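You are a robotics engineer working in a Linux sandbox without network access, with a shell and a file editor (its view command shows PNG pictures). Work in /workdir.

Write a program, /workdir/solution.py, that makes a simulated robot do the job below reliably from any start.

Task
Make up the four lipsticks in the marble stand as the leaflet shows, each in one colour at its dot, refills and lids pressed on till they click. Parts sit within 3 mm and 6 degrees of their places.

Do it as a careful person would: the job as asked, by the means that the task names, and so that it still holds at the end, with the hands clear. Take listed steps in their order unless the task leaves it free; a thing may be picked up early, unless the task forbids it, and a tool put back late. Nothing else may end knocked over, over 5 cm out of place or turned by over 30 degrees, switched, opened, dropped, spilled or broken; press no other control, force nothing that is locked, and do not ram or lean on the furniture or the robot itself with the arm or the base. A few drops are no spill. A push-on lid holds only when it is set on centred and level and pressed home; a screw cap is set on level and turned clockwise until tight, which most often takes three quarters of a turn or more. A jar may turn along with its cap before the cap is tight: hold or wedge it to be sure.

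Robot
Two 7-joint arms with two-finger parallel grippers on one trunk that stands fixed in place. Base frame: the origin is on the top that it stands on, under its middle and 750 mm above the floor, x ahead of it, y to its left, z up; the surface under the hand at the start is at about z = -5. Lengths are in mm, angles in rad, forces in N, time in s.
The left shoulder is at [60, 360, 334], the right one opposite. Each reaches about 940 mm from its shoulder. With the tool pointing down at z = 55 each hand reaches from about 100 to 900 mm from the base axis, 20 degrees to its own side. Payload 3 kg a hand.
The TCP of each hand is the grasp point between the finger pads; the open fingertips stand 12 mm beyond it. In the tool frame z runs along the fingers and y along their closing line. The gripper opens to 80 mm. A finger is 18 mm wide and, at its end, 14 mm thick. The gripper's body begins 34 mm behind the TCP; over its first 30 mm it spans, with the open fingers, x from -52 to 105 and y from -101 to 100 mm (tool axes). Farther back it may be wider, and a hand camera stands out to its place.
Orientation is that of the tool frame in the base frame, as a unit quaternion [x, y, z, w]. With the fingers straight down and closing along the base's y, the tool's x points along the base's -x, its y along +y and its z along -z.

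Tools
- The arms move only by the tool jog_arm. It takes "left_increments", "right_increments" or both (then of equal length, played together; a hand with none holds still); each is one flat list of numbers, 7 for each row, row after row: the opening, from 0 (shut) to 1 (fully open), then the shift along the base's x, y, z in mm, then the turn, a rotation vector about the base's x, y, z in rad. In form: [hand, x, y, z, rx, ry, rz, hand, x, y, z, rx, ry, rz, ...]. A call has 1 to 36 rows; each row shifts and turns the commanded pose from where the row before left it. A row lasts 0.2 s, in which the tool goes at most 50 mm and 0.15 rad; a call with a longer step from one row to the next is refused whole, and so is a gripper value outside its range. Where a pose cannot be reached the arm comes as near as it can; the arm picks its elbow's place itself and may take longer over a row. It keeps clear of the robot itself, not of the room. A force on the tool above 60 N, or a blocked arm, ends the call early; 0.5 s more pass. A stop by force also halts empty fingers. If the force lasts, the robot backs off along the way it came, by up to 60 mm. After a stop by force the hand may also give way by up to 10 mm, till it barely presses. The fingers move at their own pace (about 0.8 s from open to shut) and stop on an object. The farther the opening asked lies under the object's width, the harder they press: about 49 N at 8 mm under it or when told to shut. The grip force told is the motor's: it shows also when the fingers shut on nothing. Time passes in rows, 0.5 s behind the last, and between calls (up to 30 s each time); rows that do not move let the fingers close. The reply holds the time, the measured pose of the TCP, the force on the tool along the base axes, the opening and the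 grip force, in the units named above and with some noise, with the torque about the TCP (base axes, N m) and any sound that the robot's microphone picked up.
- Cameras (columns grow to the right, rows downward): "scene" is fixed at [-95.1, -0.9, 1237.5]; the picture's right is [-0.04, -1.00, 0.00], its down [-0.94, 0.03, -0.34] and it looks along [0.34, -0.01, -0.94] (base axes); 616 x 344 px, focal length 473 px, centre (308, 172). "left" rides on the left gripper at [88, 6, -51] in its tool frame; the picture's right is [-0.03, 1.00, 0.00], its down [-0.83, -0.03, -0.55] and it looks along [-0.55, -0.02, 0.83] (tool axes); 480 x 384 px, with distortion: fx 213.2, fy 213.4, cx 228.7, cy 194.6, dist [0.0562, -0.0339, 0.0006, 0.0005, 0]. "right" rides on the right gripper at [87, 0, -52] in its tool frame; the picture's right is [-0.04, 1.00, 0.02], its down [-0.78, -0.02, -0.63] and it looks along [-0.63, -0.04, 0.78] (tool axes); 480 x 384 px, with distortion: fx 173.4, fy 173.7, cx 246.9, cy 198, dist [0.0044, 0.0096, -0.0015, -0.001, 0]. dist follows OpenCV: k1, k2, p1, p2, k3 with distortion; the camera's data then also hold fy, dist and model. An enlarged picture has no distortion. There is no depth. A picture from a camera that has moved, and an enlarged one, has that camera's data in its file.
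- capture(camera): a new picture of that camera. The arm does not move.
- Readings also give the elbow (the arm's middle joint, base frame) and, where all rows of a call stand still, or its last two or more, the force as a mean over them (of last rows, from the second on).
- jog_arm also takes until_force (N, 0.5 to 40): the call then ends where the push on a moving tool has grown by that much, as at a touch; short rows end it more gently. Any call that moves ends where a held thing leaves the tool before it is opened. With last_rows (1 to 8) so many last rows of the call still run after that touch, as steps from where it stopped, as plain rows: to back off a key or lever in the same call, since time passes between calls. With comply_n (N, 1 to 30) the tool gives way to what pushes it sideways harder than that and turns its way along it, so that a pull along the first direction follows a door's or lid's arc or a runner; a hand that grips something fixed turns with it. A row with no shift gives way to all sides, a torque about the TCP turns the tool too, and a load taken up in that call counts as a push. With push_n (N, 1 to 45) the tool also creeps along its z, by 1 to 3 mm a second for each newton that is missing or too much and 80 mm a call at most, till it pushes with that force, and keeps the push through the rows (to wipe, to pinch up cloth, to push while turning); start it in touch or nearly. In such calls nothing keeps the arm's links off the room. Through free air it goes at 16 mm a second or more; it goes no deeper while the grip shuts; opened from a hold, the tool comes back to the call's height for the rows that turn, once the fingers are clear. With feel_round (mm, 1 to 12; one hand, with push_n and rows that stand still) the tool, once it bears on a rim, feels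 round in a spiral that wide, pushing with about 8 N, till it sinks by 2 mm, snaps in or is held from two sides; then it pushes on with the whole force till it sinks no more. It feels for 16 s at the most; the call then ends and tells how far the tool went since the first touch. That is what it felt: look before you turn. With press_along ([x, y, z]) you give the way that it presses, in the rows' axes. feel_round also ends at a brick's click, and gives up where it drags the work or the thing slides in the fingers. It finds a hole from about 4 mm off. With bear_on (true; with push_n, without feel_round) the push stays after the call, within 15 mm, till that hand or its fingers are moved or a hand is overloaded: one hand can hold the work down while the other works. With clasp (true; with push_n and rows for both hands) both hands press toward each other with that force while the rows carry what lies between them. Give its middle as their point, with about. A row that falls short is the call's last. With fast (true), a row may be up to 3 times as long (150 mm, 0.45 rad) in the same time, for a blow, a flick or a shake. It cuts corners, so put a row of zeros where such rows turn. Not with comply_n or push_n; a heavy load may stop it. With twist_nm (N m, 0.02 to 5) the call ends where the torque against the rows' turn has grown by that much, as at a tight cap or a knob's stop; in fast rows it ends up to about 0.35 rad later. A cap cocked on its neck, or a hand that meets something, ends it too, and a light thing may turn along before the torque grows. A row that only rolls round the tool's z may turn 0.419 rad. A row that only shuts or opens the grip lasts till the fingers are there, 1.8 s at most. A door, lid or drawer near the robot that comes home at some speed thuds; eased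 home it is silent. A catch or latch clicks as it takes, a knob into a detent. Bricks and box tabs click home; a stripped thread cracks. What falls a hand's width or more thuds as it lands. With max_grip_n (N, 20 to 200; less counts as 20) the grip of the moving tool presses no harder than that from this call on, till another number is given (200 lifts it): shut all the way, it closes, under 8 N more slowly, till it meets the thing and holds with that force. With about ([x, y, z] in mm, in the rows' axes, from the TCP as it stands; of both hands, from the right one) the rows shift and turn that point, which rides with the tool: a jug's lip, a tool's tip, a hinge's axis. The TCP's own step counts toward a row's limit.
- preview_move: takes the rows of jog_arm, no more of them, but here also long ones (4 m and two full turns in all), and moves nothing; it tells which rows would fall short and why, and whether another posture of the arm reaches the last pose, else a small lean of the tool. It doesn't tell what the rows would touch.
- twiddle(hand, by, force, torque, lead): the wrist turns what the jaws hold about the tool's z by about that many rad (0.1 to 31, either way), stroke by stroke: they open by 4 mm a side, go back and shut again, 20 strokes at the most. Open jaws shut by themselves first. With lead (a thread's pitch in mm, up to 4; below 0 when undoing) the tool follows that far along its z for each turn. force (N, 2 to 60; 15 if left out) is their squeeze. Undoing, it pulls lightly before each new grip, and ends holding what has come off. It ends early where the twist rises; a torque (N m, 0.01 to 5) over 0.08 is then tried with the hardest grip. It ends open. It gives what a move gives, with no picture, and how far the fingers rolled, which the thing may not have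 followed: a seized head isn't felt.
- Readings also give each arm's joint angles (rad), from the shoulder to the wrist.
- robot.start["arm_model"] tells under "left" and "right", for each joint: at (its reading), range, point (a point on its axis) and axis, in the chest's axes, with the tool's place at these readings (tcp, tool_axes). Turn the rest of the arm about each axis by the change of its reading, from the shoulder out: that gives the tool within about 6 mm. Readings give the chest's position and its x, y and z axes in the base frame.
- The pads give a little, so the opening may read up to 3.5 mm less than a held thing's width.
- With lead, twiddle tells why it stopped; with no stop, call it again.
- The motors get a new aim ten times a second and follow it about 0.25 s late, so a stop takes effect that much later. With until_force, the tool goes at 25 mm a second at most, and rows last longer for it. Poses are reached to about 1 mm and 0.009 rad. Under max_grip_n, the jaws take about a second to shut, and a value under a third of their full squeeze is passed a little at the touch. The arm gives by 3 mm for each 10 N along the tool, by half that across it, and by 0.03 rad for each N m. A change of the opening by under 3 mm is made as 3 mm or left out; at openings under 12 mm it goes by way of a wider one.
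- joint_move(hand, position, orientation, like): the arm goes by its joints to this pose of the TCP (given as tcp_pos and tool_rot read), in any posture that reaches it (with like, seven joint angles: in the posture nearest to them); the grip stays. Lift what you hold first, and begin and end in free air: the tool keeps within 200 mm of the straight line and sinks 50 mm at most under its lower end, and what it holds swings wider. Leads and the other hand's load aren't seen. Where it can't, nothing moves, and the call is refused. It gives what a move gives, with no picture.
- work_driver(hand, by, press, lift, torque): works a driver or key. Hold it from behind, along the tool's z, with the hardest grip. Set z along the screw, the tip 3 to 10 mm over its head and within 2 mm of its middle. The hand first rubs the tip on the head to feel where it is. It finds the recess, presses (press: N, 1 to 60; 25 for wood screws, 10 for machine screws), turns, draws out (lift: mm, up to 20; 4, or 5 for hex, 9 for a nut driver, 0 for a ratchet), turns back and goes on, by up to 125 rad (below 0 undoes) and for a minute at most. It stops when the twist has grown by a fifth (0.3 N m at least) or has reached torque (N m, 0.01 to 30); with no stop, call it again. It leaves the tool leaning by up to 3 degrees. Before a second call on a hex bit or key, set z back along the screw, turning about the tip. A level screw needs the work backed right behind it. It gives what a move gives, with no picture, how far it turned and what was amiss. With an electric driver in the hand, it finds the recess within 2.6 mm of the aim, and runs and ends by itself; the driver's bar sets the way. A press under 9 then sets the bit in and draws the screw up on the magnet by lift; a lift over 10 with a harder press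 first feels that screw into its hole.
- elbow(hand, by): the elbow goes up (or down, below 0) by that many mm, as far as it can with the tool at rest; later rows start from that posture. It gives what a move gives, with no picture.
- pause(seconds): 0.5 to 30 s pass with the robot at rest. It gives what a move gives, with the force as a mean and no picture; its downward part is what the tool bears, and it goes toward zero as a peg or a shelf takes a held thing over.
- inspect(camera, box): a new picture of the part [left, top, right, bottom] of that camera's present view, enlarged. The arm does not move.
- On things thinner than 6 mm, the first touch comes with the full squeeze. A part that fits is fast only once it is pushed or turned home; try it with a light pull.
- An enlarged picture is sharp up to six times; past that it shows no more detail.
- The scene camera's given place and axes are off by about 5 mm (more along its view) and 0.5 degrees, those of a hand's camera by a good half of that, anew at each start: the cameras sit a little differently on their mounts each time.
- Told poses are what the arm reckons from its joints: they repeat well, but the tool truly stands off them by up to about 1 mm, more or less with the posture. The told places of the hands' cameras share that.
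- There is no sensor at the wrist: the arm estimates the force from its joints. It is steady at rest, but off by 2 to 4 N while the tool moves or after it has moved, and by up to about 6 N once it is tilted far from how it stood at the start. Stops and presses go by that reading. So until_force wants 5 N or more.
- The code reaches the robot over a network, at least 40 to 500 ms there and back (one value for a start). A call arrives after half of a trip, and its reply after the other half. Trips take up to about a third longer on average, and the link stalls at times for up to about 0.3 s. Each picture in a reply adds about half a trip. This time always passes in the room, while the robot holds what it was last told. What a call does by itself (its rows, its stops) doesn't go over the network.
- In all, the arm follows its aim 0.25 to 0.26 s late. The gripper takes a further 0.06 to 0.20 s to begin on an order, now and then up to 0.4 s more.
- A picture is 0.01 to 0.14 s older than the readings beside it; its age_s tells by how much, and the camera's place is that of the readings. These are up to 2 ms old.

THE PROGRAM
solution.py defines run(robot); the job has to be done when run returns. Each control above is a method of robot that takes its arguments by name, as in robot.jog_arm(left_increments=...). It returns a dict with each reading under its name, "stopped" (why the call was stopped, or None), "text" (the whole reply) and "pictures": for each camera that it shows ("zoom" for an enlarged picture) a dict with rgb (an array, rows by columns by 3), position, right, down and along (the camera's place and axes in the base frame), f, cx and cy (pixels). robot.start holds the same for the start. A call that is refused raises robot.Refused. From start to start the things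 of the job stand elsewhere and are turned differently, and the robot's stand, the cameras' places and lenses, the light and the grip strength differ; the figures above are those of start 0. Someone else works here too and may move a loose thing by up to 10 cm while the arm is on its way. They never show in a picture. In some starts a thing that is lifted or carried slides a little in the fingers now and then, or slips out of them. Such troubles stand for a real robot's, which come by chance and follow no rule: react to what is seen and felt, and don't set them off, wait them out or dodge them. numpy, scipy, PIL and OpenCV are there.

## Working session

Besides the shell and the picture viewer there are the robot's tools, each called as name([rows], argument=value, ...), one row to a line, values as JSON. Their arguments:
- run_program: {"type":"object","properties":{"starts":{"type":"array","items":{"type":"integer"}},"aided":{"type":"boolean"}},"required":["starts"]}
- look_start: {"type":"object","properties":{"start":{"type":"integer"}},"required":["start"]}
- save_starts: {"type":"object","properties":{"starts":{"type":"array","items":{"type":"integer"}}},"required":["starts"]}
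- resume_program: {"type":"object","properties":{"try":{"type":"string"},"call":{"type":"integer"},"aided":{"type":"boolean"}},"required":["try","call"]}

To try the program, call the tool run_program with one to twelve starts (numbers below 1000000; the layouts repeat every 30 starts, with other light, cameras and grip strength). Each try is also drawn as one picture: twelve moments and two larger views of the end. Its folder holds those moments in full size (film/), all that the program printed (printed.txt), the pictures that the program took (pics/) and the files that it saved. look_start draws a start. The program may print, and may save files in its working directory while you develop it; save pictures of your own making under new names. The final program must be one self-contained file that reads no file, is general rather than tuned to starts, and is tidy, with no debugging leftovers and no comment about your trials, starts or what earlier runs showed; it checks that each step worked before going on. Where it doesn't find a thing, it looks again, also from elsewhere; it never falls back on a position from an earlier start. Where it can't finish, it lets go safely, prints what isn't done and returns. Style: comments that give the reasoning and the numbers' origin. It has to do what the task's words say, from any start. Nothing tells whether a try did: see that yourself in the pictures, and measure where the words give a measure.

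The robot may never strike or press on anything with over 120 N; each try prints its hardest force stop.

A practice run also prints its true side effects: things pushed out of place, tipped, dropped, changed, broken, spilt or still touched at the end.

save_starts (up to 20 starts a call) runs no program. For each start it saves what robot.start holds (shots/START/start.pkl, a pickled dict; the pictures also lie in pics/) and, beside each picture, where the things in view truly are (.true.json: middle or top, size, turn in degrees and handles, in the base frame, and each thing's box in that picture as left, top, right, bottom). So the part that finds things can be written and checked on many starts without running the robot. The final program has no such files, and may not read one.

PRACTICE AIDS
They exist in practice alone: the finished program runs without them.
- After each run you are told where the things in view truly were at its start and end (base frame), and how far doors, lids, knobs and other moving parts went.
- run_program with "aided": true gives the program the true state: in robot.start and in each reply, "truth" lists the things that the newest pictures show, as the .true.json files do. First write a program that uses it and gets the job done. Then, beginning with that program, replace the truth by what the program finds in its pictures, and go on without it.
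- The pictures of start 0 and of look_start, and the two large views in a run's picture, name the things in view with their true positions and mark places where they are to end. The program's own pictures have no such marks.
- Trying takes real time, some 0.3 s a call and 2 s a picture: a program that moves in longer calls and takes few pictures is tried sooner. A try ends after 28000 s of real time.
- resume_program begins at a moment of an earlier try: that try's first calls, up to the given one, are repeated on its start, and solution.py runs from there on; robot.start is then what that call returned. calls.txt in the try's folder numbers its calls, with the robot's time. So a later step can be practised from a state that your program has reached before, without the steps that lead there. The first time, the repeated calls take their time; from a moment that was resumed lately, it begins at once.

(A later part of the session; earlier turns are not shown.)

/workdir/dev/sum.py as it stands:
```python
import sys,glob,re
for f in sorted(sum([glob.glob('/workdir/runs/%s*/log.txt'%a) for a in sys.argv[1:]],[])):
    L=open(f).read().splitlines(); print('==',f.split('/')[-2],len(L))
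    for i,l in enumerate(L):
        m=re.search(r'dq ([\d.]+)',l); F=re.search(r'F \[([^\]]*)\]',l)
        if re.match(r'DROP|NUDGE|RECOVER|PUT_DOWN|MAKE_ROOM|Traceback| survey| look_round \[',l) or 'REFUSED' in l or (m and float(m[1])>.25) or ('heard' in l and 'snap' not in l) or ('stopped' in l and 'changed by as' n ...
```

run_program(starts=[7,12,14,21,26,3], aided=true)

```text
start 7: the program ran to its end; ended at 1345 s after 734 calls; force stops 0; side effects: none; picture: runs/043_start7/film.png
truly, at the start (base frame, mm): lipstick stand middle [319.0, -112.0, 5.0], turned -98.0 degrees; lipstick case middle [321.0, 114.0, 11.0], turned -149.0 degrees; lipstick case middle [214.0, 213.0, 11.0], turned 41.0 degrees; lipstick case middle [241.0, -38.0, 11.0], turned 139.0 degrees; lipstick case middle [194.0, -162.0, 11.0], turned 6.0 degrees; lipstick refill middle [425.0, -96.0, 27.0], turned -166.0 degrees; lipstick lid middle [271.0, -406.0, 4.0], turned 55.0 degrees; lipstick refill middle [398.0, -288.0, 2.0], turned 93.0 degrees; lipstick lid middle [316.0, -310.0, 4.0], turned -138.0 degrees; lipstick refill middle [392.0, -23.0, 2.0], turned -90.0 degrees; lipstick lid middle [364.0, -377.0, 4.0], turned -37.0 degrees; lipstick refill middle [384.0, -144.0, 2.0], turned -115.0 degrees; lipstick lid middle [362.0, -510.0, 4.0], turned 96.0 degrees; leaflet middle [565.0, -134.0, 134.0], turned -95.0 degrees; refill rack middle [423.0, -120.0, 3.0], turned -93.0 degrees
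truly, at the end (base frame, mm): lipstick stand middle [319.0, -112.0, 5.0], turned -98.0 degrees; lipstick case middle [337.0, -40.0, 18.0], turned 151.0 degrees; lipstick case middle [331.0, -88.0, 18.0], turned 100.0 degrees; lipstick case middle [324.0, -138.0, 18.0], turned -40.0 degrees; lipstick case middle [317.0, -186.0, 18.0], turned -160.0 degrees; lipstick refill middle [337.0, -40.0, 48.0], turned 168.0 degrees; lipstick lid middle [337.0, -40.0, 60.0], turned 165.0 degrees; lipstick refill middle [331.0, -88.0, 48.0], turned -129.0 degrees; lipstick lid middle [331.0, -88.0, 60.0], turned 19.0 degrees; lipstick refill middle [397.0, -84.0, 1.0], turned -7.0 degrees; lipstick lid middle [364.0, -377.0, 4.0], turned -37.0 degrees; lipstick refill middle [389.0, -149.0, 1.0], turned -27.0 degrees; lipstick lid middle [362.0, -510.0, 4.0], turned 96.0 degrees
Setback: the orange case has slipped out of the right hand.
Setback: the red refill has slipped out of the left hand.
Setback: the red refill has slipped out of the right hand.
Setback: the pink refill has slipped out of the right hand.
Setback: the orange refill has slipped out of the left hand.
Setback: the orange refill has slipped out of the left hand.
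Setback: the orange refill has slipped out of the right hand.
Setback: there is no room for a hand at the pink refill.
Setback: there is no room for a hand at the purple refill.
Setback: there is no room for a hand at the purple refill.
Setback: there is no room for a hand at the pink refill.
Setback: there is no room for a hand at the pink refill.
Setback: there is no room for a hand at the purple refill.
Setback: there is no room for a hand at the pink refill.
Setback: there is no room for a hand at the purple refill.
Setback: there is no room for a hand at the purple refill.
Setback: there is no room for a hand at the pink refill.
Setback: there is no room for a hand at the pink refill.
Setback: there is no room for a hand at the purple refill.
Setback: the orange lid is not where it was.
Not in place: pink refill, purple refill, pink lid, purple lid.

start 12: the program ran to its end; ended at 1314 s after 827 calls; force stops 0; side effects: none; picture: runs/043_start12/film.png
truly, at the start (base frame, mm): lipstick stand middle [326.0, -101.0, 5.0], turned -106.0 degrees; lipstick case middle [457.0, 106.0, 11.0], turned 137.0 degrees; lipstick case middle [373.0, 40.0, 11.0], turned 148.0 degrees; lipstick case middle [429.0, 44.0, 11.0], turned -26.0 degrees; lipstick case middle [471.0, 183.0, 11.0], turned 45.0 degrees; lipstick refill middle [419.0, -25.0, 2.0], turned -108.0 degrees; lipstick lid middle [482.0, -376.0, 5.0], turned 162.0 degrees; lipstick refill middle [414.0, -134.0, 2.0], turned 100.0 degrees; lipstick lid middle [404.0, -204.0, 5.0], turned -93.0 degrees; lipstick refill middle [479.0, 41.0, 2.0], turned 155.0 degrees; lipstick lid middle [103.0, -146.0, 5.0], turned 32.0 degrees; lipstick refill middle [447.0, -117.0, 2.0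], turned -97.0 degrees; lipstick lid middle [283.0, -258.0, 5.0], turned -98.0 degrees; leaflet middle [626.0, -95.0, 136.0], turned -93.0 degrees; refill rack middle [480.0, -86.0, 3.0], turned -93.0 degrees
truly, at the end (base frame, mm): lipstick stand middle [326.0, -103.0, 5.0], turned -106.0 degrees; lipstick case middle [353.0, -36.0, 19.0], turned -29.0 degrees; lipstick case middle [340.0, -82.0, 19.0], turned -167.0 degrees; lipstick case middle [327.0, -128.0, 19.0], turned 169.0 degrees; lipstick lid middle [353.0, -36.0, 59.0], turned 129.0 degrees; lipstick refill middle [340.0, -82.0, 48.0], turned -122.0 degrees; lipstick lid middle [340.0, -82.0, 59.0], turned -42.0 degrees; lipstick refill middle [503.0, 38.0, 2.0], turned -17.0 degrees; lipstick lid middle [103.0, -146.0, 5.0], turned 32.0 degrees; lipstick lid middle [314.0, -174.0, 59.0], turned -171.0 degrees
Setback: the red case has slipped out of the left hand.
Setback: the purple case has slipped out of the left hand.
Setback: the purple case has slipped out of the right hand.
Setback: the red refill has slipped out of the left hand.
Setback: the orange refill has slipped out of the right hand.
Setback: the orange refill has slipped out of the left hand.
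Setback: the orange refill has slipped out of the right hand.
Setback: the orange refill has shifted in the right hand.
Setback: there is no room for a hand at the pink refill.
Setback: there is no room for a hand at the pink refill.
Setback: there is no room for a hand at the pink refill.
Setback: there is no room for a hand at the pink refill.
Setback: there is no room for a hand at the pink refill.
Setback: there is no room for a hand at the pink refill.
Setback: the orange lid is not where it was.
Not in place: pink refill, pink lid.

start 14: the program ran to its end; ended at 1318 s after 883 calls; force stops 0; side effects: none; picture: runs/043_start14/film.png
truly, at the start (base frame, mm): lipstick stand middle [295.0, 173.0, 10.0], turned -76.0 degrees; lipstick case middle [320.0, 21.0, 16.0], turned 53.0 degrees; lipstick case middle [258.0, 83.0, 16.0], turned 126.0 degrees; lipstick case middle [265.0, 431.0, 16.0], turned -151.0 degrees; lipstick case middle [197.0, 215.0, 16.0], turned 101.0 degrees; lipstick refill middle [384.0, 220.0, 7.0], turned 71.0 degrees; lipstick lid middle [206.0, -177.0, 9.0], turned -175.0 degrees; lipstick refill middle [459.0, -6.0, 7.0], turned 107.0 degrees; lipstick lid middle [409.0, 58.0, 9.0], turned 137.0 degrees; lipstick refill middle [356.0, 337.0, 7.0], turned 49.0 degrees; lipstick lid middle [129.0, 14.0, 9.0], turned -66.0 degrees; lipstick refill middle [388.0, 128.0, 7.0], turned 141.0 degrees; lipstick lid middle [228.0, 498.0, 9.0], turned 7.0 degrees; leaflet middle [572.0, 229.0, 128.0], turned -78.0 degrees; refill rack middle [436.0, 186.0, 8.0], turned -75.0 degrees
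truly, at the end (base frame, mm): lipstick stand middle [286.0, 172.0, 10.0], turned -80.0 degrees; lipstick case middle [281.0, 246.0, 24.0], turned -132.0 degrees; lipstick case middle [290.0, 198.0, 24.0], turned 24.0 degrees; lipstick case middle [298.0, 149.0, 24.0], turned -78.0 degrees; lipstick case middle [307.0, 100.0, 24.0], turned -83.0 degrees; lipstick refill middle [281.0, 246.0, 54.0], turned 79.0 degrees; lipstick lid middle [281.0, 246.0, 66.0], turned 119.0 degrees; lipstick refill middle [290.0, 198.0, 54.0], turned 119.0 degrees; lipstick lid middle [290.0, 198.0, 66.0], turned -60.0 degrees; lipstick refill middle [298.0, 149.0, 54.0], turned 161.0 degrees; lipstick lid middle [298.0, 149.0, 66.0], turned 78.0 degrees; lipstick refill middle [307.0, 100.0, 54.0], turned 45.0 degrees; lipstick lid middle [307.0, 100.0, 66.0], turned 99.0 degrees
Setback: the orange case has slipped out of the right hand.
Setback: the pink case has slipped out of the right hand.
Setback: the pink case has slipped out of the right hand.
Setback: the pink case is not where it was.
Setback: the right hand did not get hold of the pink case.
Setback: the pink case is not where it was.
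Setback: the right hand did not get hold of the pink case.
Setback: the pink case has slipped out of the right hand.
Setback: the pink case has slipped out of the right hand.
Setback: the pink case has slipped out of the right hand.
Setback: the pink refill has slipped out of the right hand.
All four lipsticks are made up.

start 21: the program ran to its end; ended at 1293 s after 880 calls; force stops 0; side effects: none; picture: runs/043_start21/film.png
truly, at the start (base frame, mm): lipstick stand middle [309.0, 71.0, 8.0], turned 174.0 degrees; lipstick case middle [257.0, -19.0, 13.0], turned -147.0 degrees; lipstick case middle [358.0, 1.0, 13.0], turned -88.0 degrees; lipstick case middle [378.0, 269.0, 13.0], turned -143.0 degrees; lipstick case middle [473.0, 172.0, 13.0], turned -63.0 degrees; lipstick refill middle [482.0, 3.0, 29.0], turned 163.0 degrees; lipstick lid middle [317.0, 161.0, 7.0], turned 5.0 degrees; lipstick refill middle [327.0, -82.0, 5.0], turned -130.0 degrees; lipstick lid middle [418.0, -155.0, 7.0], turned -62.0 degrees; lipstick refill middle [491.0, 49.0, 29.0], turned -39.0 degrees; lipstick lid middle [406.0, 149.0, 7.0], turned -49.0 degrees; lipstick refill middle [499.0, 95.0, 29.0], turned 157.0 degrees; lipstick lid middle [243.0, -281.0, 7.0], turned 97.0 degrees; leaflet middle [610.0, -63.0, 133.0], turned -99.0 degrees; refill rack middle [487.0, 26.0, 6.0], turned -100.0 degrees
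truly, at the end (base frame, mm): lipstick stand middle [300.0, 60.0, 8.0], turned -179.0 degrees; lipstick case middle [371.0, 54.0, 21.0], turned 38.0 degrees; lipstick case middle [323.0, 53.0, 21.0], turned -96.0 degrees; lipstick case middle [277.0, 52.0, 21.0], turned -111.0 degrees; lipstick case middle [231.0, 52.0, 21.0], turned 161.0 degrees; lipstick lid middle [371.0, 54.0, 60.0], turned -98.0 degrees; lipstick refill middle [323.0, 53.0, 49.0], turned 90.0 degrees; lipstick lid middle [323.0, 53.0, 60.0], turned 31.0 degrees; lipstick lid middle [277.0, 52.0, 60.0], turned 138.0 degrees; lipstick lid middle [231.0, 52.0, 60.0], turned 104.0 degrees
Setback: the purple case has slipped out of the right hand.
Setback: the right hand did not get hold of the purple case.
Setback: the right hand did not get hold of the purple case.
Setback: the pink case has slipped out of the right hand.
Setback: the pink case has slipped out of the right hand.
Setback: the pink case has slipped out of the right hand.
Setback: the right hand did not get hold of the purple case.
Setback: the pink case has slipped out of the right hand.
Setback: the right hand did not get hold of the purple case.
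Setback: the purple case has slipped out of the left hand.
Setback: the pink case has slipped out of the right hand.
Setback: the purple case has shifted in the right hand.
All four lipsticks are made up.

start 26: the program ran to its end; ended at 1161 s after 748 calls; force stops 0; side effects: none; picture: runs/043_start26/film.png
truly, at the start (base frame, mm): lipstick stand middle [352.0, -105.0, 4.0], turned -80.0 degrees; lipstick case middle [298.0, 151.0, 9.0], turned -54.0 degrees; lipstick case middle [169.0, -51.0, 9.0], turned 94.0 degrees; lipstick case middle [149.0, 199.0, 9.0], turned -179.0 degrees; lipstick case middle [279.0, -140.0, 9.0], turned -39.0 degrees; lipstick refill middle [412.0, 89.0, 25.0], turned 162.0 degrees; lipstick lid middle [404.0, -455.0, 3.0], turned -120.0 degrees; lipstick refill middle [479.0, -97.0, 1.0], turned 34.0 degrees; lipstick lid middle [456.0, -246.0, 3.0], turned -68.0 degrees; lipstick refill middle [428.0, 45.0, 25.0], turned 31.0 degrees; lipstick lid middle [298.0, -292.0, 3.0], turned -36.0 degrees; lipstick refill middle [396.0, 133.0, 25.0], turned -177.0 degrees; lipstick lid middle [313.0, -377.0, 3.0], turned -42.0 degrees; leaflet middle [620.0, -12.0, 125.0], turned -77.0 degrees; refill rack middle [420.0, 67.0, 2.0], turned -70.0 degrees
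truly, at the end (base frame, mm): lipstick stand middle [352.0, -105.0, 4.0], turned -80.0 degrees; lipstick case middle [347.0, -35.0, 17.0], turned -55.0 degrees; lipstick case middle [355.0, -81.0, 17.0], turned -144.0 degrees; lipstick case middle [363.0, -127.0, 17.0], turned -163.0 degrees; lipstick case middle [371.0, -173.0, 17.0], turned 141.0 degrees; lipstick refill middle [347.0, -35.0, 45.0], turned -64.0 degrees; lipstick lid middle [347.0, -35.0, 56.0], turned -166.0 degrees; lipstick refill middle [355.0, -81.0, 45.0], turned -121.0 degrees; lipstick lid middle [355.0, -81.0, 56.0], turned 179.0 degrees; lipstick refill middle [363.0, -127.0, 45.0], turned -13.0 degrees; lipstick lid middle [363.0, -127.0, 56.0], turned -165.0 degrees; lipstick refill middle [371.0, -173.0, 45.0], turned 175.0 degrees; lipstick lid middle [371.0, -173.0, 56.0], turned 150.0 degrees
Setback: the orange case has slipped out of the left hand.
Setback: the orange refill has slipped out of the right hand.
Setback: the orange refill has slipped out of the left hand.
Setback: the pink refill has slipped out of the left hand.
Setback: the purple refill has slipped out of the left hand.
Setback: the purple refill has slipped out of the left hand.
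Setback: the purple refill has slipped out of the left hand.
All four lipsticks are made up.

start 3: the program ran to its end; ended at 1181 s after 789 calls; force stops 0; side effects: none; picture: runs/043_start3/film.png
truly, at the start (base frame, mm): lipstick stand middle [332.0, 85.0, 10.0], turned -92.0 degrees; lipstick case middle [314.0, 282.0, 16.0], turned -3.0 degrees; lipstick case middle [264.0, 101.0, 16.0], turned 110.0 degrees; lipstick case middle [161.0, -33.0, 16.0], turned 106.0 degrees; lipstick case middle [421.0, -73.0, 16.0], turned -6.0 degrees; lipstick refill middle [430.0, 155.0, 7.0], turned 108.0 degrees; lipstick lid middle [380.0, -226.0, 10.0], turned 15.0 degrees; lipstick refill middle [448.0, 16.0, 7.0], turned 17.0 degrees; lipstick lid middle [248.0, 423.0, 10.0], turned 25.0 degrees; lipstick refill middle [407.0, 277.0, 7.0], turned -83.0 degrees; lipstick lid middle [383.0, 343.0, 10.0], turned -145.0 degrees; lipstick refill middle [478.0, 140.0, 31.0], turned -174.0 degrees; lipstick lid middle [366.0, -59.0, 10.0], turned -73.0 degrees; leaflet middle [612.0, 115.0, 127.0], turned -83.0 degrees; refill rack middle [475.0, 162.0, 8.0], turned -83.0 degrees
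truly, at the end (base frame, mm): lipstick stand middle [337.0, 87.0, 10.0], turned -92.0 degrees; lipstick case middle [346.0, 156.0, 23.0], turned -30.0 degrees; lipstick case middle [345.0, 110.0, 23.0], turned -131.0 degrees; lipstick case middle [344.0, 63.0, 23.0], turned 121.0 degrees; lipstick case middle [342.0, 18.0, 23.0], turned 174.0 degrees; lipstick refill middle [346.0, 156.0, 52.0], turned -140.0 degrees; lipstick lid middle [346.0, 156.0, 62.0], turned 60.0 degrees; lipstick refill middle [345.0, 110.0, 52.0], turned -30.0 degrees; lipstick lid middle [345.0, 110.0, 62.0], turned 179.0 degrees; lipstick refill middle [344.0, 63.0, 52.0], turned -92.0 degrees; lipstick lid middle [344.0, 63.0, 62.0], turned 172.0 degrees; lipstick lid middle [342.0, 18.0, 62.0], turned 120.0 degrees
Setback: the orange case has slipped out of the right hand.
Setback: the red case has slipped out of the right hand.
Setback: the red refill has slipped out of the left hand.
Setback: the stand has been moved.
Setback: the orange refill has slipped out of the left hand.
Setback: the pink refill has slipped out of the right hand.
Setback: the pink refill has slipped out of the left hand.
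Setback: the orange refill has slipped out of the left hand.
All four lipsticks are made up.
```

```bash
cd /workdir/dev && python3 sum.py 043 | head -80; wc -l src/*
```

```text
== 043_start12 1149
132 DROP red case [352.8 -33.3  85.4]
137 DROPPED [('case', (327.0, -126.0, 19.0), 0), ('case', (339.0, -80.0, 19.0), 0), ('case', (353.0, -34.0, 19.0), 0), ('case', (471.0, 183.0, 11.0), 0)]
139 RECOVER the red case has slipped out of the left hand
140  survey
198 DROP purple case [435.8  -2.1  95.7]
203 DROPPED [('case', (327.0, -127.0, 19.0), 0), ('case', (340.0, -81.0, 19.0), 0), ('case', (353.0, -34.0, 19.0), 0), ('case', (461.0, 79.0, 4.0), 90)]
205 RECOVER the purple case has slipped out of the left hand
206  survey
245 DROP purple case [334.7 -65.8 162.4]
249 DROPPED [('case', (273.0, -45.0, 4.0), 90), ('case', (327.0, -127.0, 19.0), 0), ('case', (340.0, -81.0, 19.0), 0), ('case', (353.0, -34.0, 19.0), 0)]
251 RECOVER the purple case has slipped out of the right hand
252  survey
357 DROP red refill [354.4 -33.9  91.4]
362 DROPPED [('refill', (353.0, -34.0, 49.0), 0), ('refill', (414.0, -134.0, 2.0), 90), ('refill', (447.0, -117.0, 2.0), 90), ('refill', (503.0, 38.0, 2.0), 90)]
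364 RECOVER the red refill has slipped out of the left hand
365  survey
413 DROP orange refill [ 336.1 -114.4  113.7]
418 DROPPED [('refill', (53.0, 119.0, 2.0), 90), ('refill', (353.0, -34.0, 49.0), 0), ('refill', (447.0, -117.0, 2.0), 90), ('refill', (503.0, 38.0, 2.0), 90)]
420 RECOVER the orange refill has slipped out of the right hand
421  survey
465 DROP orange refill [ 52.  119.8  83.2]
470 DROPPED [('refill', (54.0, 122.0, 2.0), 90), ('refill', (353.0, -34.0, 49.0), 0), ('refill', (447.0, -117.0, 2.0), 90), ('refill', (503.0, 38.0, 2.0), 90)]
472 RECOVER the orange refill has slipped out of the left hand
473  survey
521 PUT_DOWN left
569 DROP orange refill [ 336.8 -117.1  110.8]
574 DROPPED [('refill', (164.0, 40.0, 2.0), 90), ('refill', (353.0, -34.0, 49.0), 0), ('refill', (447.0, -117.0, 2.0), 90), ('refill', (503.0, 38.0, 2.0), 90)]
576 RECOVER the orange refill has slipped out of the right hand
577  survey
647 PUT_DOWN left
738 PUT_DOWN right
780 RECOVER the orange refill has shifted in the right hand
828 MAKE_ROOM ('refill', 2)
829 NUDGE ('refill', 2)
839 RECOVER there is no room for a hand at the pink refill
841  survey
849 MAKE_ROOM ('refill', 2)
850 NUDGE ('refill', 2)
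852 RECOVER there is no room for a hand at the pink refill
853  survey
859 MAKE_ROOM ('refill', 2)
860 NUDGE ('refill', 2)
862 RECOVER there is no room for a hand at the pink refill
863  survey
869 MAKE_ROOM ('refill', 2)
870 NUDGE ('refill', 2)
872 RECOVER there is no room for a hand at the pink refill
873  survey
879 MAKE_ROOM ('refill', 2)
880 NUDGE ('refill', 2)
882 RECOVER there is no room for a hand at the pink refill
883  survey
889 MAKE_ROOM ('refill', 2)
890 NUDGE ('refill', 2)
892 RECOVER there is no room for a hand at the pink refill
893  survey
980  look_round [ 403.8 -203.8    4.3]
985 RECOVER the orange lid is not where it was
== 043_start14 1197
63 DROP orange case [297.4 199.3  90.6]
68 DROPPED [('case', (197.0, 215.0, 16.0), 0), ('case', (265.0, 431.0, 16.0), 0), ('case', (297.0, 199.0, 24.0), 0), ('case', (320.0, 21.0, 16.0), 0)]
70 RECOVER the orange case has slipped out of the right hand
71  survey
205 DROP pink case [308.3 150.8  93.6]
210 DROPPED [('case', (285.0, 248.0, 24.0), 0), ('case', (297.0, 200.0, 24.0), 0), ('case', (309.0, 152.0, 24.0), 0), ('case', (322.0, 104.0, 24.0), 0)]
212 RECOVER the pink case has slipped out of the right hand
213  survey
239 DROP pink case [309.1 151.6  91.1]
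244 DROPPED [('case', (285.0, 248.0, 24.0), 0), ('case', (297.0, 200.0, 24.0), 0), ('case', (302.0, 151.0, 33.0), 38), ('case', (322.0, 104.0, 24.0), 0)]
246 RECOVER the pink case has slipped out of the right hand
247  survey
264  look_round [289.3 149.   39.7]
269 RECOVER the pink case is not where it was
293 RECOVER the right hand did not get hold of the pink case
303  look_round [304.8 152.6  33.2]
308 RECOVER the pink case is not where it was
309  survey
336 RECOVER the right hand did not get hold of the pink case
363 DROP pink case [371.9  54.4 142.1]
    33 src/00_head.py
   116 src/10_geometry.py
    79 src/20_kinematics.py
   287 src/30_robot.py
   216 src/40_things.py
   124 src/50_fitting.py
   256 src/60_finding.py
   239 src/70_planning.py
   297 src/75_grasps.py
   289 src/80_eyes.py
   302 src/90_job.py
  2238 total
```

```bash
cd /workdir/dev && cat src/75_grasps.py
```

```text
# ------------------------------------------------------ ways to hold and place

HOVER = 60.0       # a look is taken from this far before a grip
TIP_GAP = 1.5      # between the fingertips and what a part lies on
RUN_UP = 4.0       # between the fingertips and a part that they are to push
YAWS = np.radians(np.arange(0, 360, 15))
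PLAYS = (7.0, 4.5, 3.0, 2.0)
LEANS = np.radians([0, 12, -12, 24, -24])   # of the tool, about the fingers' closing line
MORE_LEANS = np.setdiff1d(np.radians(np.arange(-60, 61, 6)), LEANS)

GENTLE = 20.0      # N; the lightest grip, used wherever a pad may touch a bullet

# The span is what the open fingers have to pass, with one of the plays on either side.
Grip = collections.namedtuple("Grip", "pose span cost squeeze plays", defaults=[200, PLAYS])


def top_grip_height(part):
    """Where the TCP is on a part held from its top: the fingertips stay 4 mm clear of what it goes into.

    A refill is held by its gold sleeve, with the bullet free between the fingers.
    """
    top = part.sections[3, 2] if part.kind == "refill" else part.length
    return top - {"case": 2, "refill": 4.2, "lid": 6}[part.kind]


def top_grip(part, roll):
    return part.pose @ downward(UP * top_grip_height(part), roll)


def held_by_top(load):
    """Held so that it can be put in: foot first, with the fingertips well back from the foot."""
    spare = 9 if load.kind == "lid" else 4
    return load.axis[2] < -0.85 and load.pose.local(np.zeros(3))[2] > top_grip_height(load) - spare


def is_before(arm, grip):
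    return arm.pose.near(backed(grip, HOVER), 20, 0.2)


def fingers_fit(pose, opening, solids):
    """A quick test, before the whole hand is tried."""
    return all(solid.distance(pose.world(finger_points(round(opening)))).min() > 0.8 for solid in solids)


def hidden_share(arm, pose, points, screens):
    eye = (pose @ arm.camera.mount).p
    return np.any([screen.hides(eye, points) for screen in screens if screen.distance(points).min() < 100]
                  + [np.zeros(len(points), bool)], axis=0).mean()


def standing_grips(part, leans):
    upright = part.axis[2] > 0
    place = part.pose.world(UP * (top_grip_height(part) if upright else 1.0))
    # An upturned part is taken at a slant, so that neither hand has to point upward at the handover.
    for yaw, lean in itertools.product(YAWS, leans if upright else leans[np.abs(leans) > 0.35]):
        axes = frame(-part.axis if upright else part.axis, heading(yaw)) @ turn([0, lean, 0])
        corner = FINGERTIP * (np.cos(lean) - 1) + PAD_HALF * np.sin(abs(lean))   # a leaning pad reaches this much lower
        yield Grip(Pose(place + corner * UP, axes), 2 * part.radius, 6 * abs(lean))


def lowered(part, place, axes, span):
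    """The pose with the place between the pads and the fingertips off what the part lies on, if there is one.

    With it comes a cost for a shallow grip: the pads' rounded tips may squeeze a part out.
    """
    lowest = (finger_points(round(span + 10)) @ axes[2]).min() + place[2]
    depth = max((part.middle[2] - part.radius + TIP_GAP - lowest) / -axes[2, 2], 0)
    if depth < FINGERTIP - 3:
        yield Pose(place - depth * axes[:, 2], axes), 4 * ramp(FINGERTIP - depth, 6.5, 3)


def crosswise_grips(part, leans):
    """Across a lying part's foot, or, if need be askew, across its middle."""
    down = frame(part.axis, -UP)[:, 0]
    # At the foot, the pads leave a refill's sleeve and 25 mm of the others free for the second hand.
    free_from = (SEATS["lid"] - SEATS["refill"]) * part.scale if part.kind == "refill" else part.length - 25
    twists = [(roll, 0) for roll in (0, 7, -7, 13, -13)] + [(0, skew) for skew in (15, -15, 30, -30, 42, -42)]
    for side, lean, (roll, skew) in itertools.product((-1, 1), leans, np.radians(twists)):
        axes = turn(part.axis * roll + down * skew) @ frame(down, side * part.axis) @ turn([0, lean, 0])
        at_foot = min(free_from - PAD_HALF - 2.5 - 8 * abs(lean), 8.0)
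        for height in [0.48 * part.length] + ([] if skew else [at_foot]):
            span = 2 * (part.radius_at(height + 4) + PAD_HALF * np.sin(abs(skew))) / np.cos(skew)
            cost = 4 * abs(lean) + 10 * abs(roll) + 6 * abs(skew) + 0.3 * (side > 0) + 3 * (height != at_foot)
            for pose, shallow in lowered(part, part.pose.world(UP * height), axes, span):
                yield Grip(pose, span, cost + shallow, GENTLE if skew else 200)


def lengthwise_grips(part, leans):
    """Where no finger fits beside a lying part, it is taken by its ends."""
    down = frame(part.axis, -UP)[:, 0]
    for skew, aside in itertools.product(np.radians(np.arange(-20, 21, 4)), np.arange(-6, 6.1, 1.5)):
        along = turn(down * skew) @ part.axis
        across = np.cross(along, down)
        middle = part.middle + aside * across
        # How far each pad reaches onto its end of the part.
        overlap = min(PAD_HALF + 0.6 * part.radius_at(z) - abs((part.pose.world(z * UP) - middle) @ across)
                      for z in (0, part.length))
        span = np.ptp(part.surface() @ along)
        for side, lean in itertools.product((-1, 1), leans if overlap > 2.5 else ()):
            cost = 10 + 4 * (abs(lean) + abs(skew) + ramp(overlap, 8, 2) ** 2)
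            for pose, shallow in lowered(part, middle, frame(down, side * across) @ turn([0, lean, 0]), span):
                yield Grip(pose, span, cost + shallow, GENTLE, PLAYS[:2])


def pushing_poses(part, way):
    """Poses, with their costs, that have the shut fingertips just off the table behind a lying part."""
    rear = part.middle + ((part.surface() - part.middle) @ way).min() * way - part.radius * UP
    side = np.cross(UP, way)
    for yaw, lean in itertools.product(YAWS[::2], np.radians([0, 10, -10, 23, -23, 42])):
        axes = turn(UP * yaw) @ frame(-UP, way) @ turn([0, lean, 0])
        points = finger_points(3) @ axes.T
        tips = points[points[:, 2] < points[:, 2].min() + 1.5 * part.radius]
        place = (rear - ((tips @ way).max() + RUN_UP) * way - (tips @ side).mean() * side
                 + (TIP_GAP - tips[:, 2].min()) * UP)
        for aside in (0, 3.5, -3.5, 7, -7):
            yield Pose(place + aside * side, axes), 3 * abs(lean) + 3 * abs(np.sin(2 * yaw)) + 0.2 * abs(aside)


class Planner:
    """Chooses grips, handovers and places."""

    def __init__(self, mover):
        self.mover, self.room = mover, mover.room
        self.spurned = []   # poses at which something went wrong; others are preferred from then on

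    def failures(self, pose):
        return sum(pose.near(bad, 15, 0.6) for bad in self.spurned)

    def grudge(self, pose):
        return 2.5 * self.failures(pose)

    def view(self, place, heights, arms=None, yaws=YAWS):
        """A pose from which a hand's camera sees the place in the middle of its picture."""
        options = []
        for arm, (rank, height), yaw in itertools.product(arms or self.mover.arms, enumerate(heights), yaws):
            lens = arm.camera.mount.p
            # 30 degrees off the vertical, the parts show their sides and their gold does not glare.
            back = (height - lens[2]) * np.tan(np.radians(30)) - lens[0]
            options.append(Option(arm, [downward(place + height * UP - back * heading(yaw), yaw)], 0.7 * rank,
                                  plays=(arm.opening / 2,)))
        return self.mover.choose(options, limit=3.5)   # no look is worth a contorted arm

    def grasp(self, part):
        """Poses: for the look, the grip, and lifted."""
        screens, sequels = self.room.blocks() + self.room.parts([part.key]), {}
        neighbours = [solid for solid in screens if solid.distance(part.middle) < 70]

        def sequel(arm, grip):
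            load = as_load(part, grip.pose)
            name = (arm, round(grip.span), *np.round(load.axis, 1), round(load.pose.local(np.zeros(3))[2] / 3))
            if name not in sequels:
                if held_by_top(load):
                    insertion = self.insertion(arm, load)
                    sequels[name] = min(0.5 * insertion.cost, 5) if insertion else 6
                else:
                    sequels[name] = 0 if self.handover_rolls(arm, load, grip.span) else 4
            return sequels[name] + 4 * hidden_share(arm, backed(grip.pose, HOVER), part.surface()[18::3], screens)

        best, families = None, [standing_grips] if abs(part.axis[2]) > 0.75 else [crosswise_grips, lengthwise_grips]
        for (leans, good_enough), family in itertools.product([(LEANS, 14), (MORE_LEANS, 19)], families):
            if not best or best.cost > good_enough:
                best = self.mover.choose([
                    Option(arm, [backed(grip.pose, HOVER), *(grip.pose.shifted(lift * UP) for lift in (0, 20, 75))],
                           grip.cost + self.grudge(grip.pose) - is_before(arm, grip.pose), grip.span, grip.plays,
                           functools.partial(sequel, arm, grip), grip)
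                    for grip in family(part, leans)
                    if fingers_fit(grip.pose, grip.span + 2 * grip.plays[-1], neighbours)
                    and self.failures(grip.pose) < 2
                    for arm in self.mover.arms],
                    [part.key], best.cost if best else np.inf) or best
        return best

    def nudge(self, part):
        """Poses for the look, behind a hemmed-in lying part, and on to where the shut fingers have pushed it."""
        if abs(part.axis[2]) > 0.3:
            return None
        surface = part.surface()
        solids = [solid for solid in self.mover.fixtures() + self.room.parts([part.key])
                  if solid.distance(part.middle) < 220]

        def gaps(shift):
            return np.array([solid.distance(surface + shift).min() for solid in solids])

        # A slot between two blocks lets a part out only along itself.
        ways = [*ROUND, *(side * box.pose.R[:, 0] for box in self.room.blocks() for side in (-1, 1))]
        wanted = np.array([80 if solid in TRUNK else 30 for solid in solids])
        pushes = [(4 * ramp(gaps(length * way), wanted, -2).sum() + length / 100, length, way)
                  for way, length in itertools.product(ways, (25, 50, 85, 120))
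                  if all(np.all(gaps(step * way) > np.minimum(gaps(0), 2) - 2.5) for step in np.arange(length, 0, -12))]
        for _, length, way in sorted(pushes, key=lambda push: push[0])[:80]:
            options = []
            for start, cost in pushing_poses(part, way):
                poses = [backed(start, HOVER), *map(start.shifted, np.linspace(0, (length + RUN_UP) * way, 5))]
                if self.failures(start) < 2 and all(fingers_fit(pose, 3, solids) for pose in poses[1::2]):
                    options += [Option(arm, poses, cost + self.grudge(start) - is_before(arm, start), plays=(1.5,))
                                for arm in self.mover.arms]
            best = self.mover.choose(options, [part.key])
            if best:
                return best
        return None

    def handover_rolls(self, giver, load, width):
        """The other hand's grips on the top of the load, in the giver's frame, that leave room between the hands."""
        grips = [top_grip(load.at(Pose(load.pose.p, frame(load.axis, [0, 1, 0]))), roll) for roll in YAWS[::2]]
        poses = [backed(grip, back) for grip in grips for back in (0, HOVER / 2, HOVER)]
        places, axes = [pose.p for pose in poses], [pose.R for pose in poses]
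        gaps = least([Hand(self.mover.partner(giver), places, axes, 2 * (load.radius + play)).gap_to(
            Hand(giver, np.zeros(3), np.eye(3), width + 2 * play)) for play in (0, PLAYS[0])], len(grips))
        return [grip for grip, gap in zip(grips, gaps) if gap > 3.5] if abs(load.axis[1]) < 0.15 else []

    def handover(self, giver):
        """Postures for the giver and, a little before its grip, the taker; or None."""
        taker, load = self.mover.partner(giver), giver.load
        grips = self.handover_rolls(giver, load, giver.opening)
        side = np.sign(taker.kinematics.shoulder[1])
        # The tool is to point down as far as the part's direction lets it; a coaxial one may roll freely.
        in_hand = [Pose(load.middle, frame(load.axis, down))
                   for down in ([UP] if abs(load.axis[2]) < 0.97 else ROUND[::9])]

        def strain(arm, pose):
            return arm.kinematics.strain(arm.kinematics.postures(pose)).min(initial=20)

        meetings = []
        # Low is preferred: a part that slips then does not roll far.
        for hold, x, y, z, yaw, rise in itertools.product(in_hand, (300, 380, 460), (-70, 70), (150, 220, 320),
                                                          (-0.5, 0, 0.5), (0.0, 0.45, 0.8)):
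            toward = np.cos(rise) * heading(side * np.pi / 2 + yaw) + np.sin(rise) * UP
            pose = Pose([x, y, self.room.table + z], frame(toward, -UP)) @ hold.inverse()
            cost = strain(giver, pose) + z / 150 + np.linalg.norm(pose.p - giver.pose.p) / 1000
            if cost < 7:
                # With the fingers crossed, the taker's camera sees a slide best and its pads undo a swing.
                meetings += [(cost + strain(taker, backed(pose @ grip, HOVER / 2)) - abs(grip.R[1, 0]),
                              pose, pose @ grip) for grip in grips]
        for cost, give, take in sorted(meetings, key=lambda meeting: meeting[0])[:400]:
            paths = {giver: [give, backed(give, 40)], taker: [backed(take, HOVER), take]}
            hands = [Hand(arm, [pose.p for pose in path], [pose.R for pose in path], 40) for arm, path in paths.items()]
            if any(min(self.mover.room_gap(hand).min(), hand.lowest().min() - self.room.table - TRAVEL_FLOOR) < 20
                   for hand in hands):
                continue
            giving = self.mover.reach(giver, paths[giver], giver.opening, self.mover.parked(taker), 5)[0]
            taking = None if giving is None else self.mover.reach(taker, paths[taker], 40, giving, 5)[0]
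            if taking is not None:
                return giving, taking
        return None

    def mouth(self, part):
        """How far over its seat a part's foot is when it first meets the hole, the case or the bullet."""
        kind = KINDS.index(part.kind)
        below = self.room.stand.seat(KINDS[kind - 1], part.colour)
        top = below.pose.p[2] + below.length if kind else self.room.stand.pose.p[2]
        return top - self.room.stand.seat(*part.key).pose.p[2]

    def insertion(self, arm, load):
        """Poses: for the look from over the seat, half way, and home."""
        seat, others = self.room.stand.seat(*load.key), self.room.parts([load.key])
        tallest = max([self.room.table + TRAVEL_FLOOR + 5]
                      + [part.pose.p[2] + part.length for part in self.room.seated_parts()])
        # From 22 mm up, the part does not hide the mouth from the camera.
        lift = max(self.mouth(load) + 22, tallest + 10 - seat.pose.p[2])
        marks = seat.pose.world(self.mouth(load) * UP / 2 + 15 * ROUND[::6])
        screens = [part for part in others if part.colour != load.colour]
        options = []
        for yaw in YAWS:
            home = setting_down(load, seat.pose.p, UP, downward(seat.pose.p, yaw).R)
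            above = home.shifted(lift * UP)
            cost = 2 * hidden_share(arm, above, marks, screens) + self.grudge(home)
            options.append(Option(arm, [above, home.shifted(20 * UP), home], cost, 2 * load.radius, (5.0, 3.0)))
        return self.mover.choose(options, but=[load.key])

    def free_place(self, arm):
        """Poses over and at a place on the table with room all round the held part."""
        load, room = arm.load, self.room
        spots = np.array(list(itertools.product(range(180, 520, 20), range(-320, 321, 20), [room.table + 10])))
        free = np.min([solid.distance(spots) for solid in self.mover.fixtures() + room.parts()], axis=0)
        free = np.minimum(free, room.leaflet.box.distance(spots) - 45)
        crowded, near_trunk = ramp(free, 75, 35), ramp(spots[:, 0], 300, 150)
        costs = 6 * crowded + 2 * near_trunk + np.linalg.norm(spots - arm.pose.p, axis=1) / 300
        options = []
        for k, yaw in itertools.product([k for k in np.argsort(costs)[:60:3] if free[k] > 35], YAWS[::2]):
            axes = downward(spots[k], yaw).R
            axis = axes @ load.axis
            # A case or lid is stood on its foot if the hand can lean that far; a slim refill only if it is upright.
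            stands = axis[2] > 0.85 if load.kind == "refill" else not -0.85 < axis[2] < 0.45
            axis = np.sign(axis[2]) * UP if stands else unit(axis * [1, 1, 0])
            middle = [*spots[k, :2], room.table + (load.length / 2 if axis[2] else load.radius)]
            pose = setting_down(load, middle - axis * load.length / 2, axis, axes)
            pose = pose.shifted(UP * max(room.table + 1.5 - Hand(arm, pose.p, pose.R, arm.opening + 12).lowest()[0], 0))
            options.append(Option(arm, [pose.shifted(75 * UP), pose], costs[k], arm.opening, (6.0,)))
        return self.mover.choose(options)


def setting_down(load, foot, axis, axes):
    """The tool pose, turned as little as may be from the axes, that gives a held part that foot and axis."""
    axes = swing(axes @ load.axis, axis) @ axes
    return Pose(foot - axes @ load.pose.p, axes)
```

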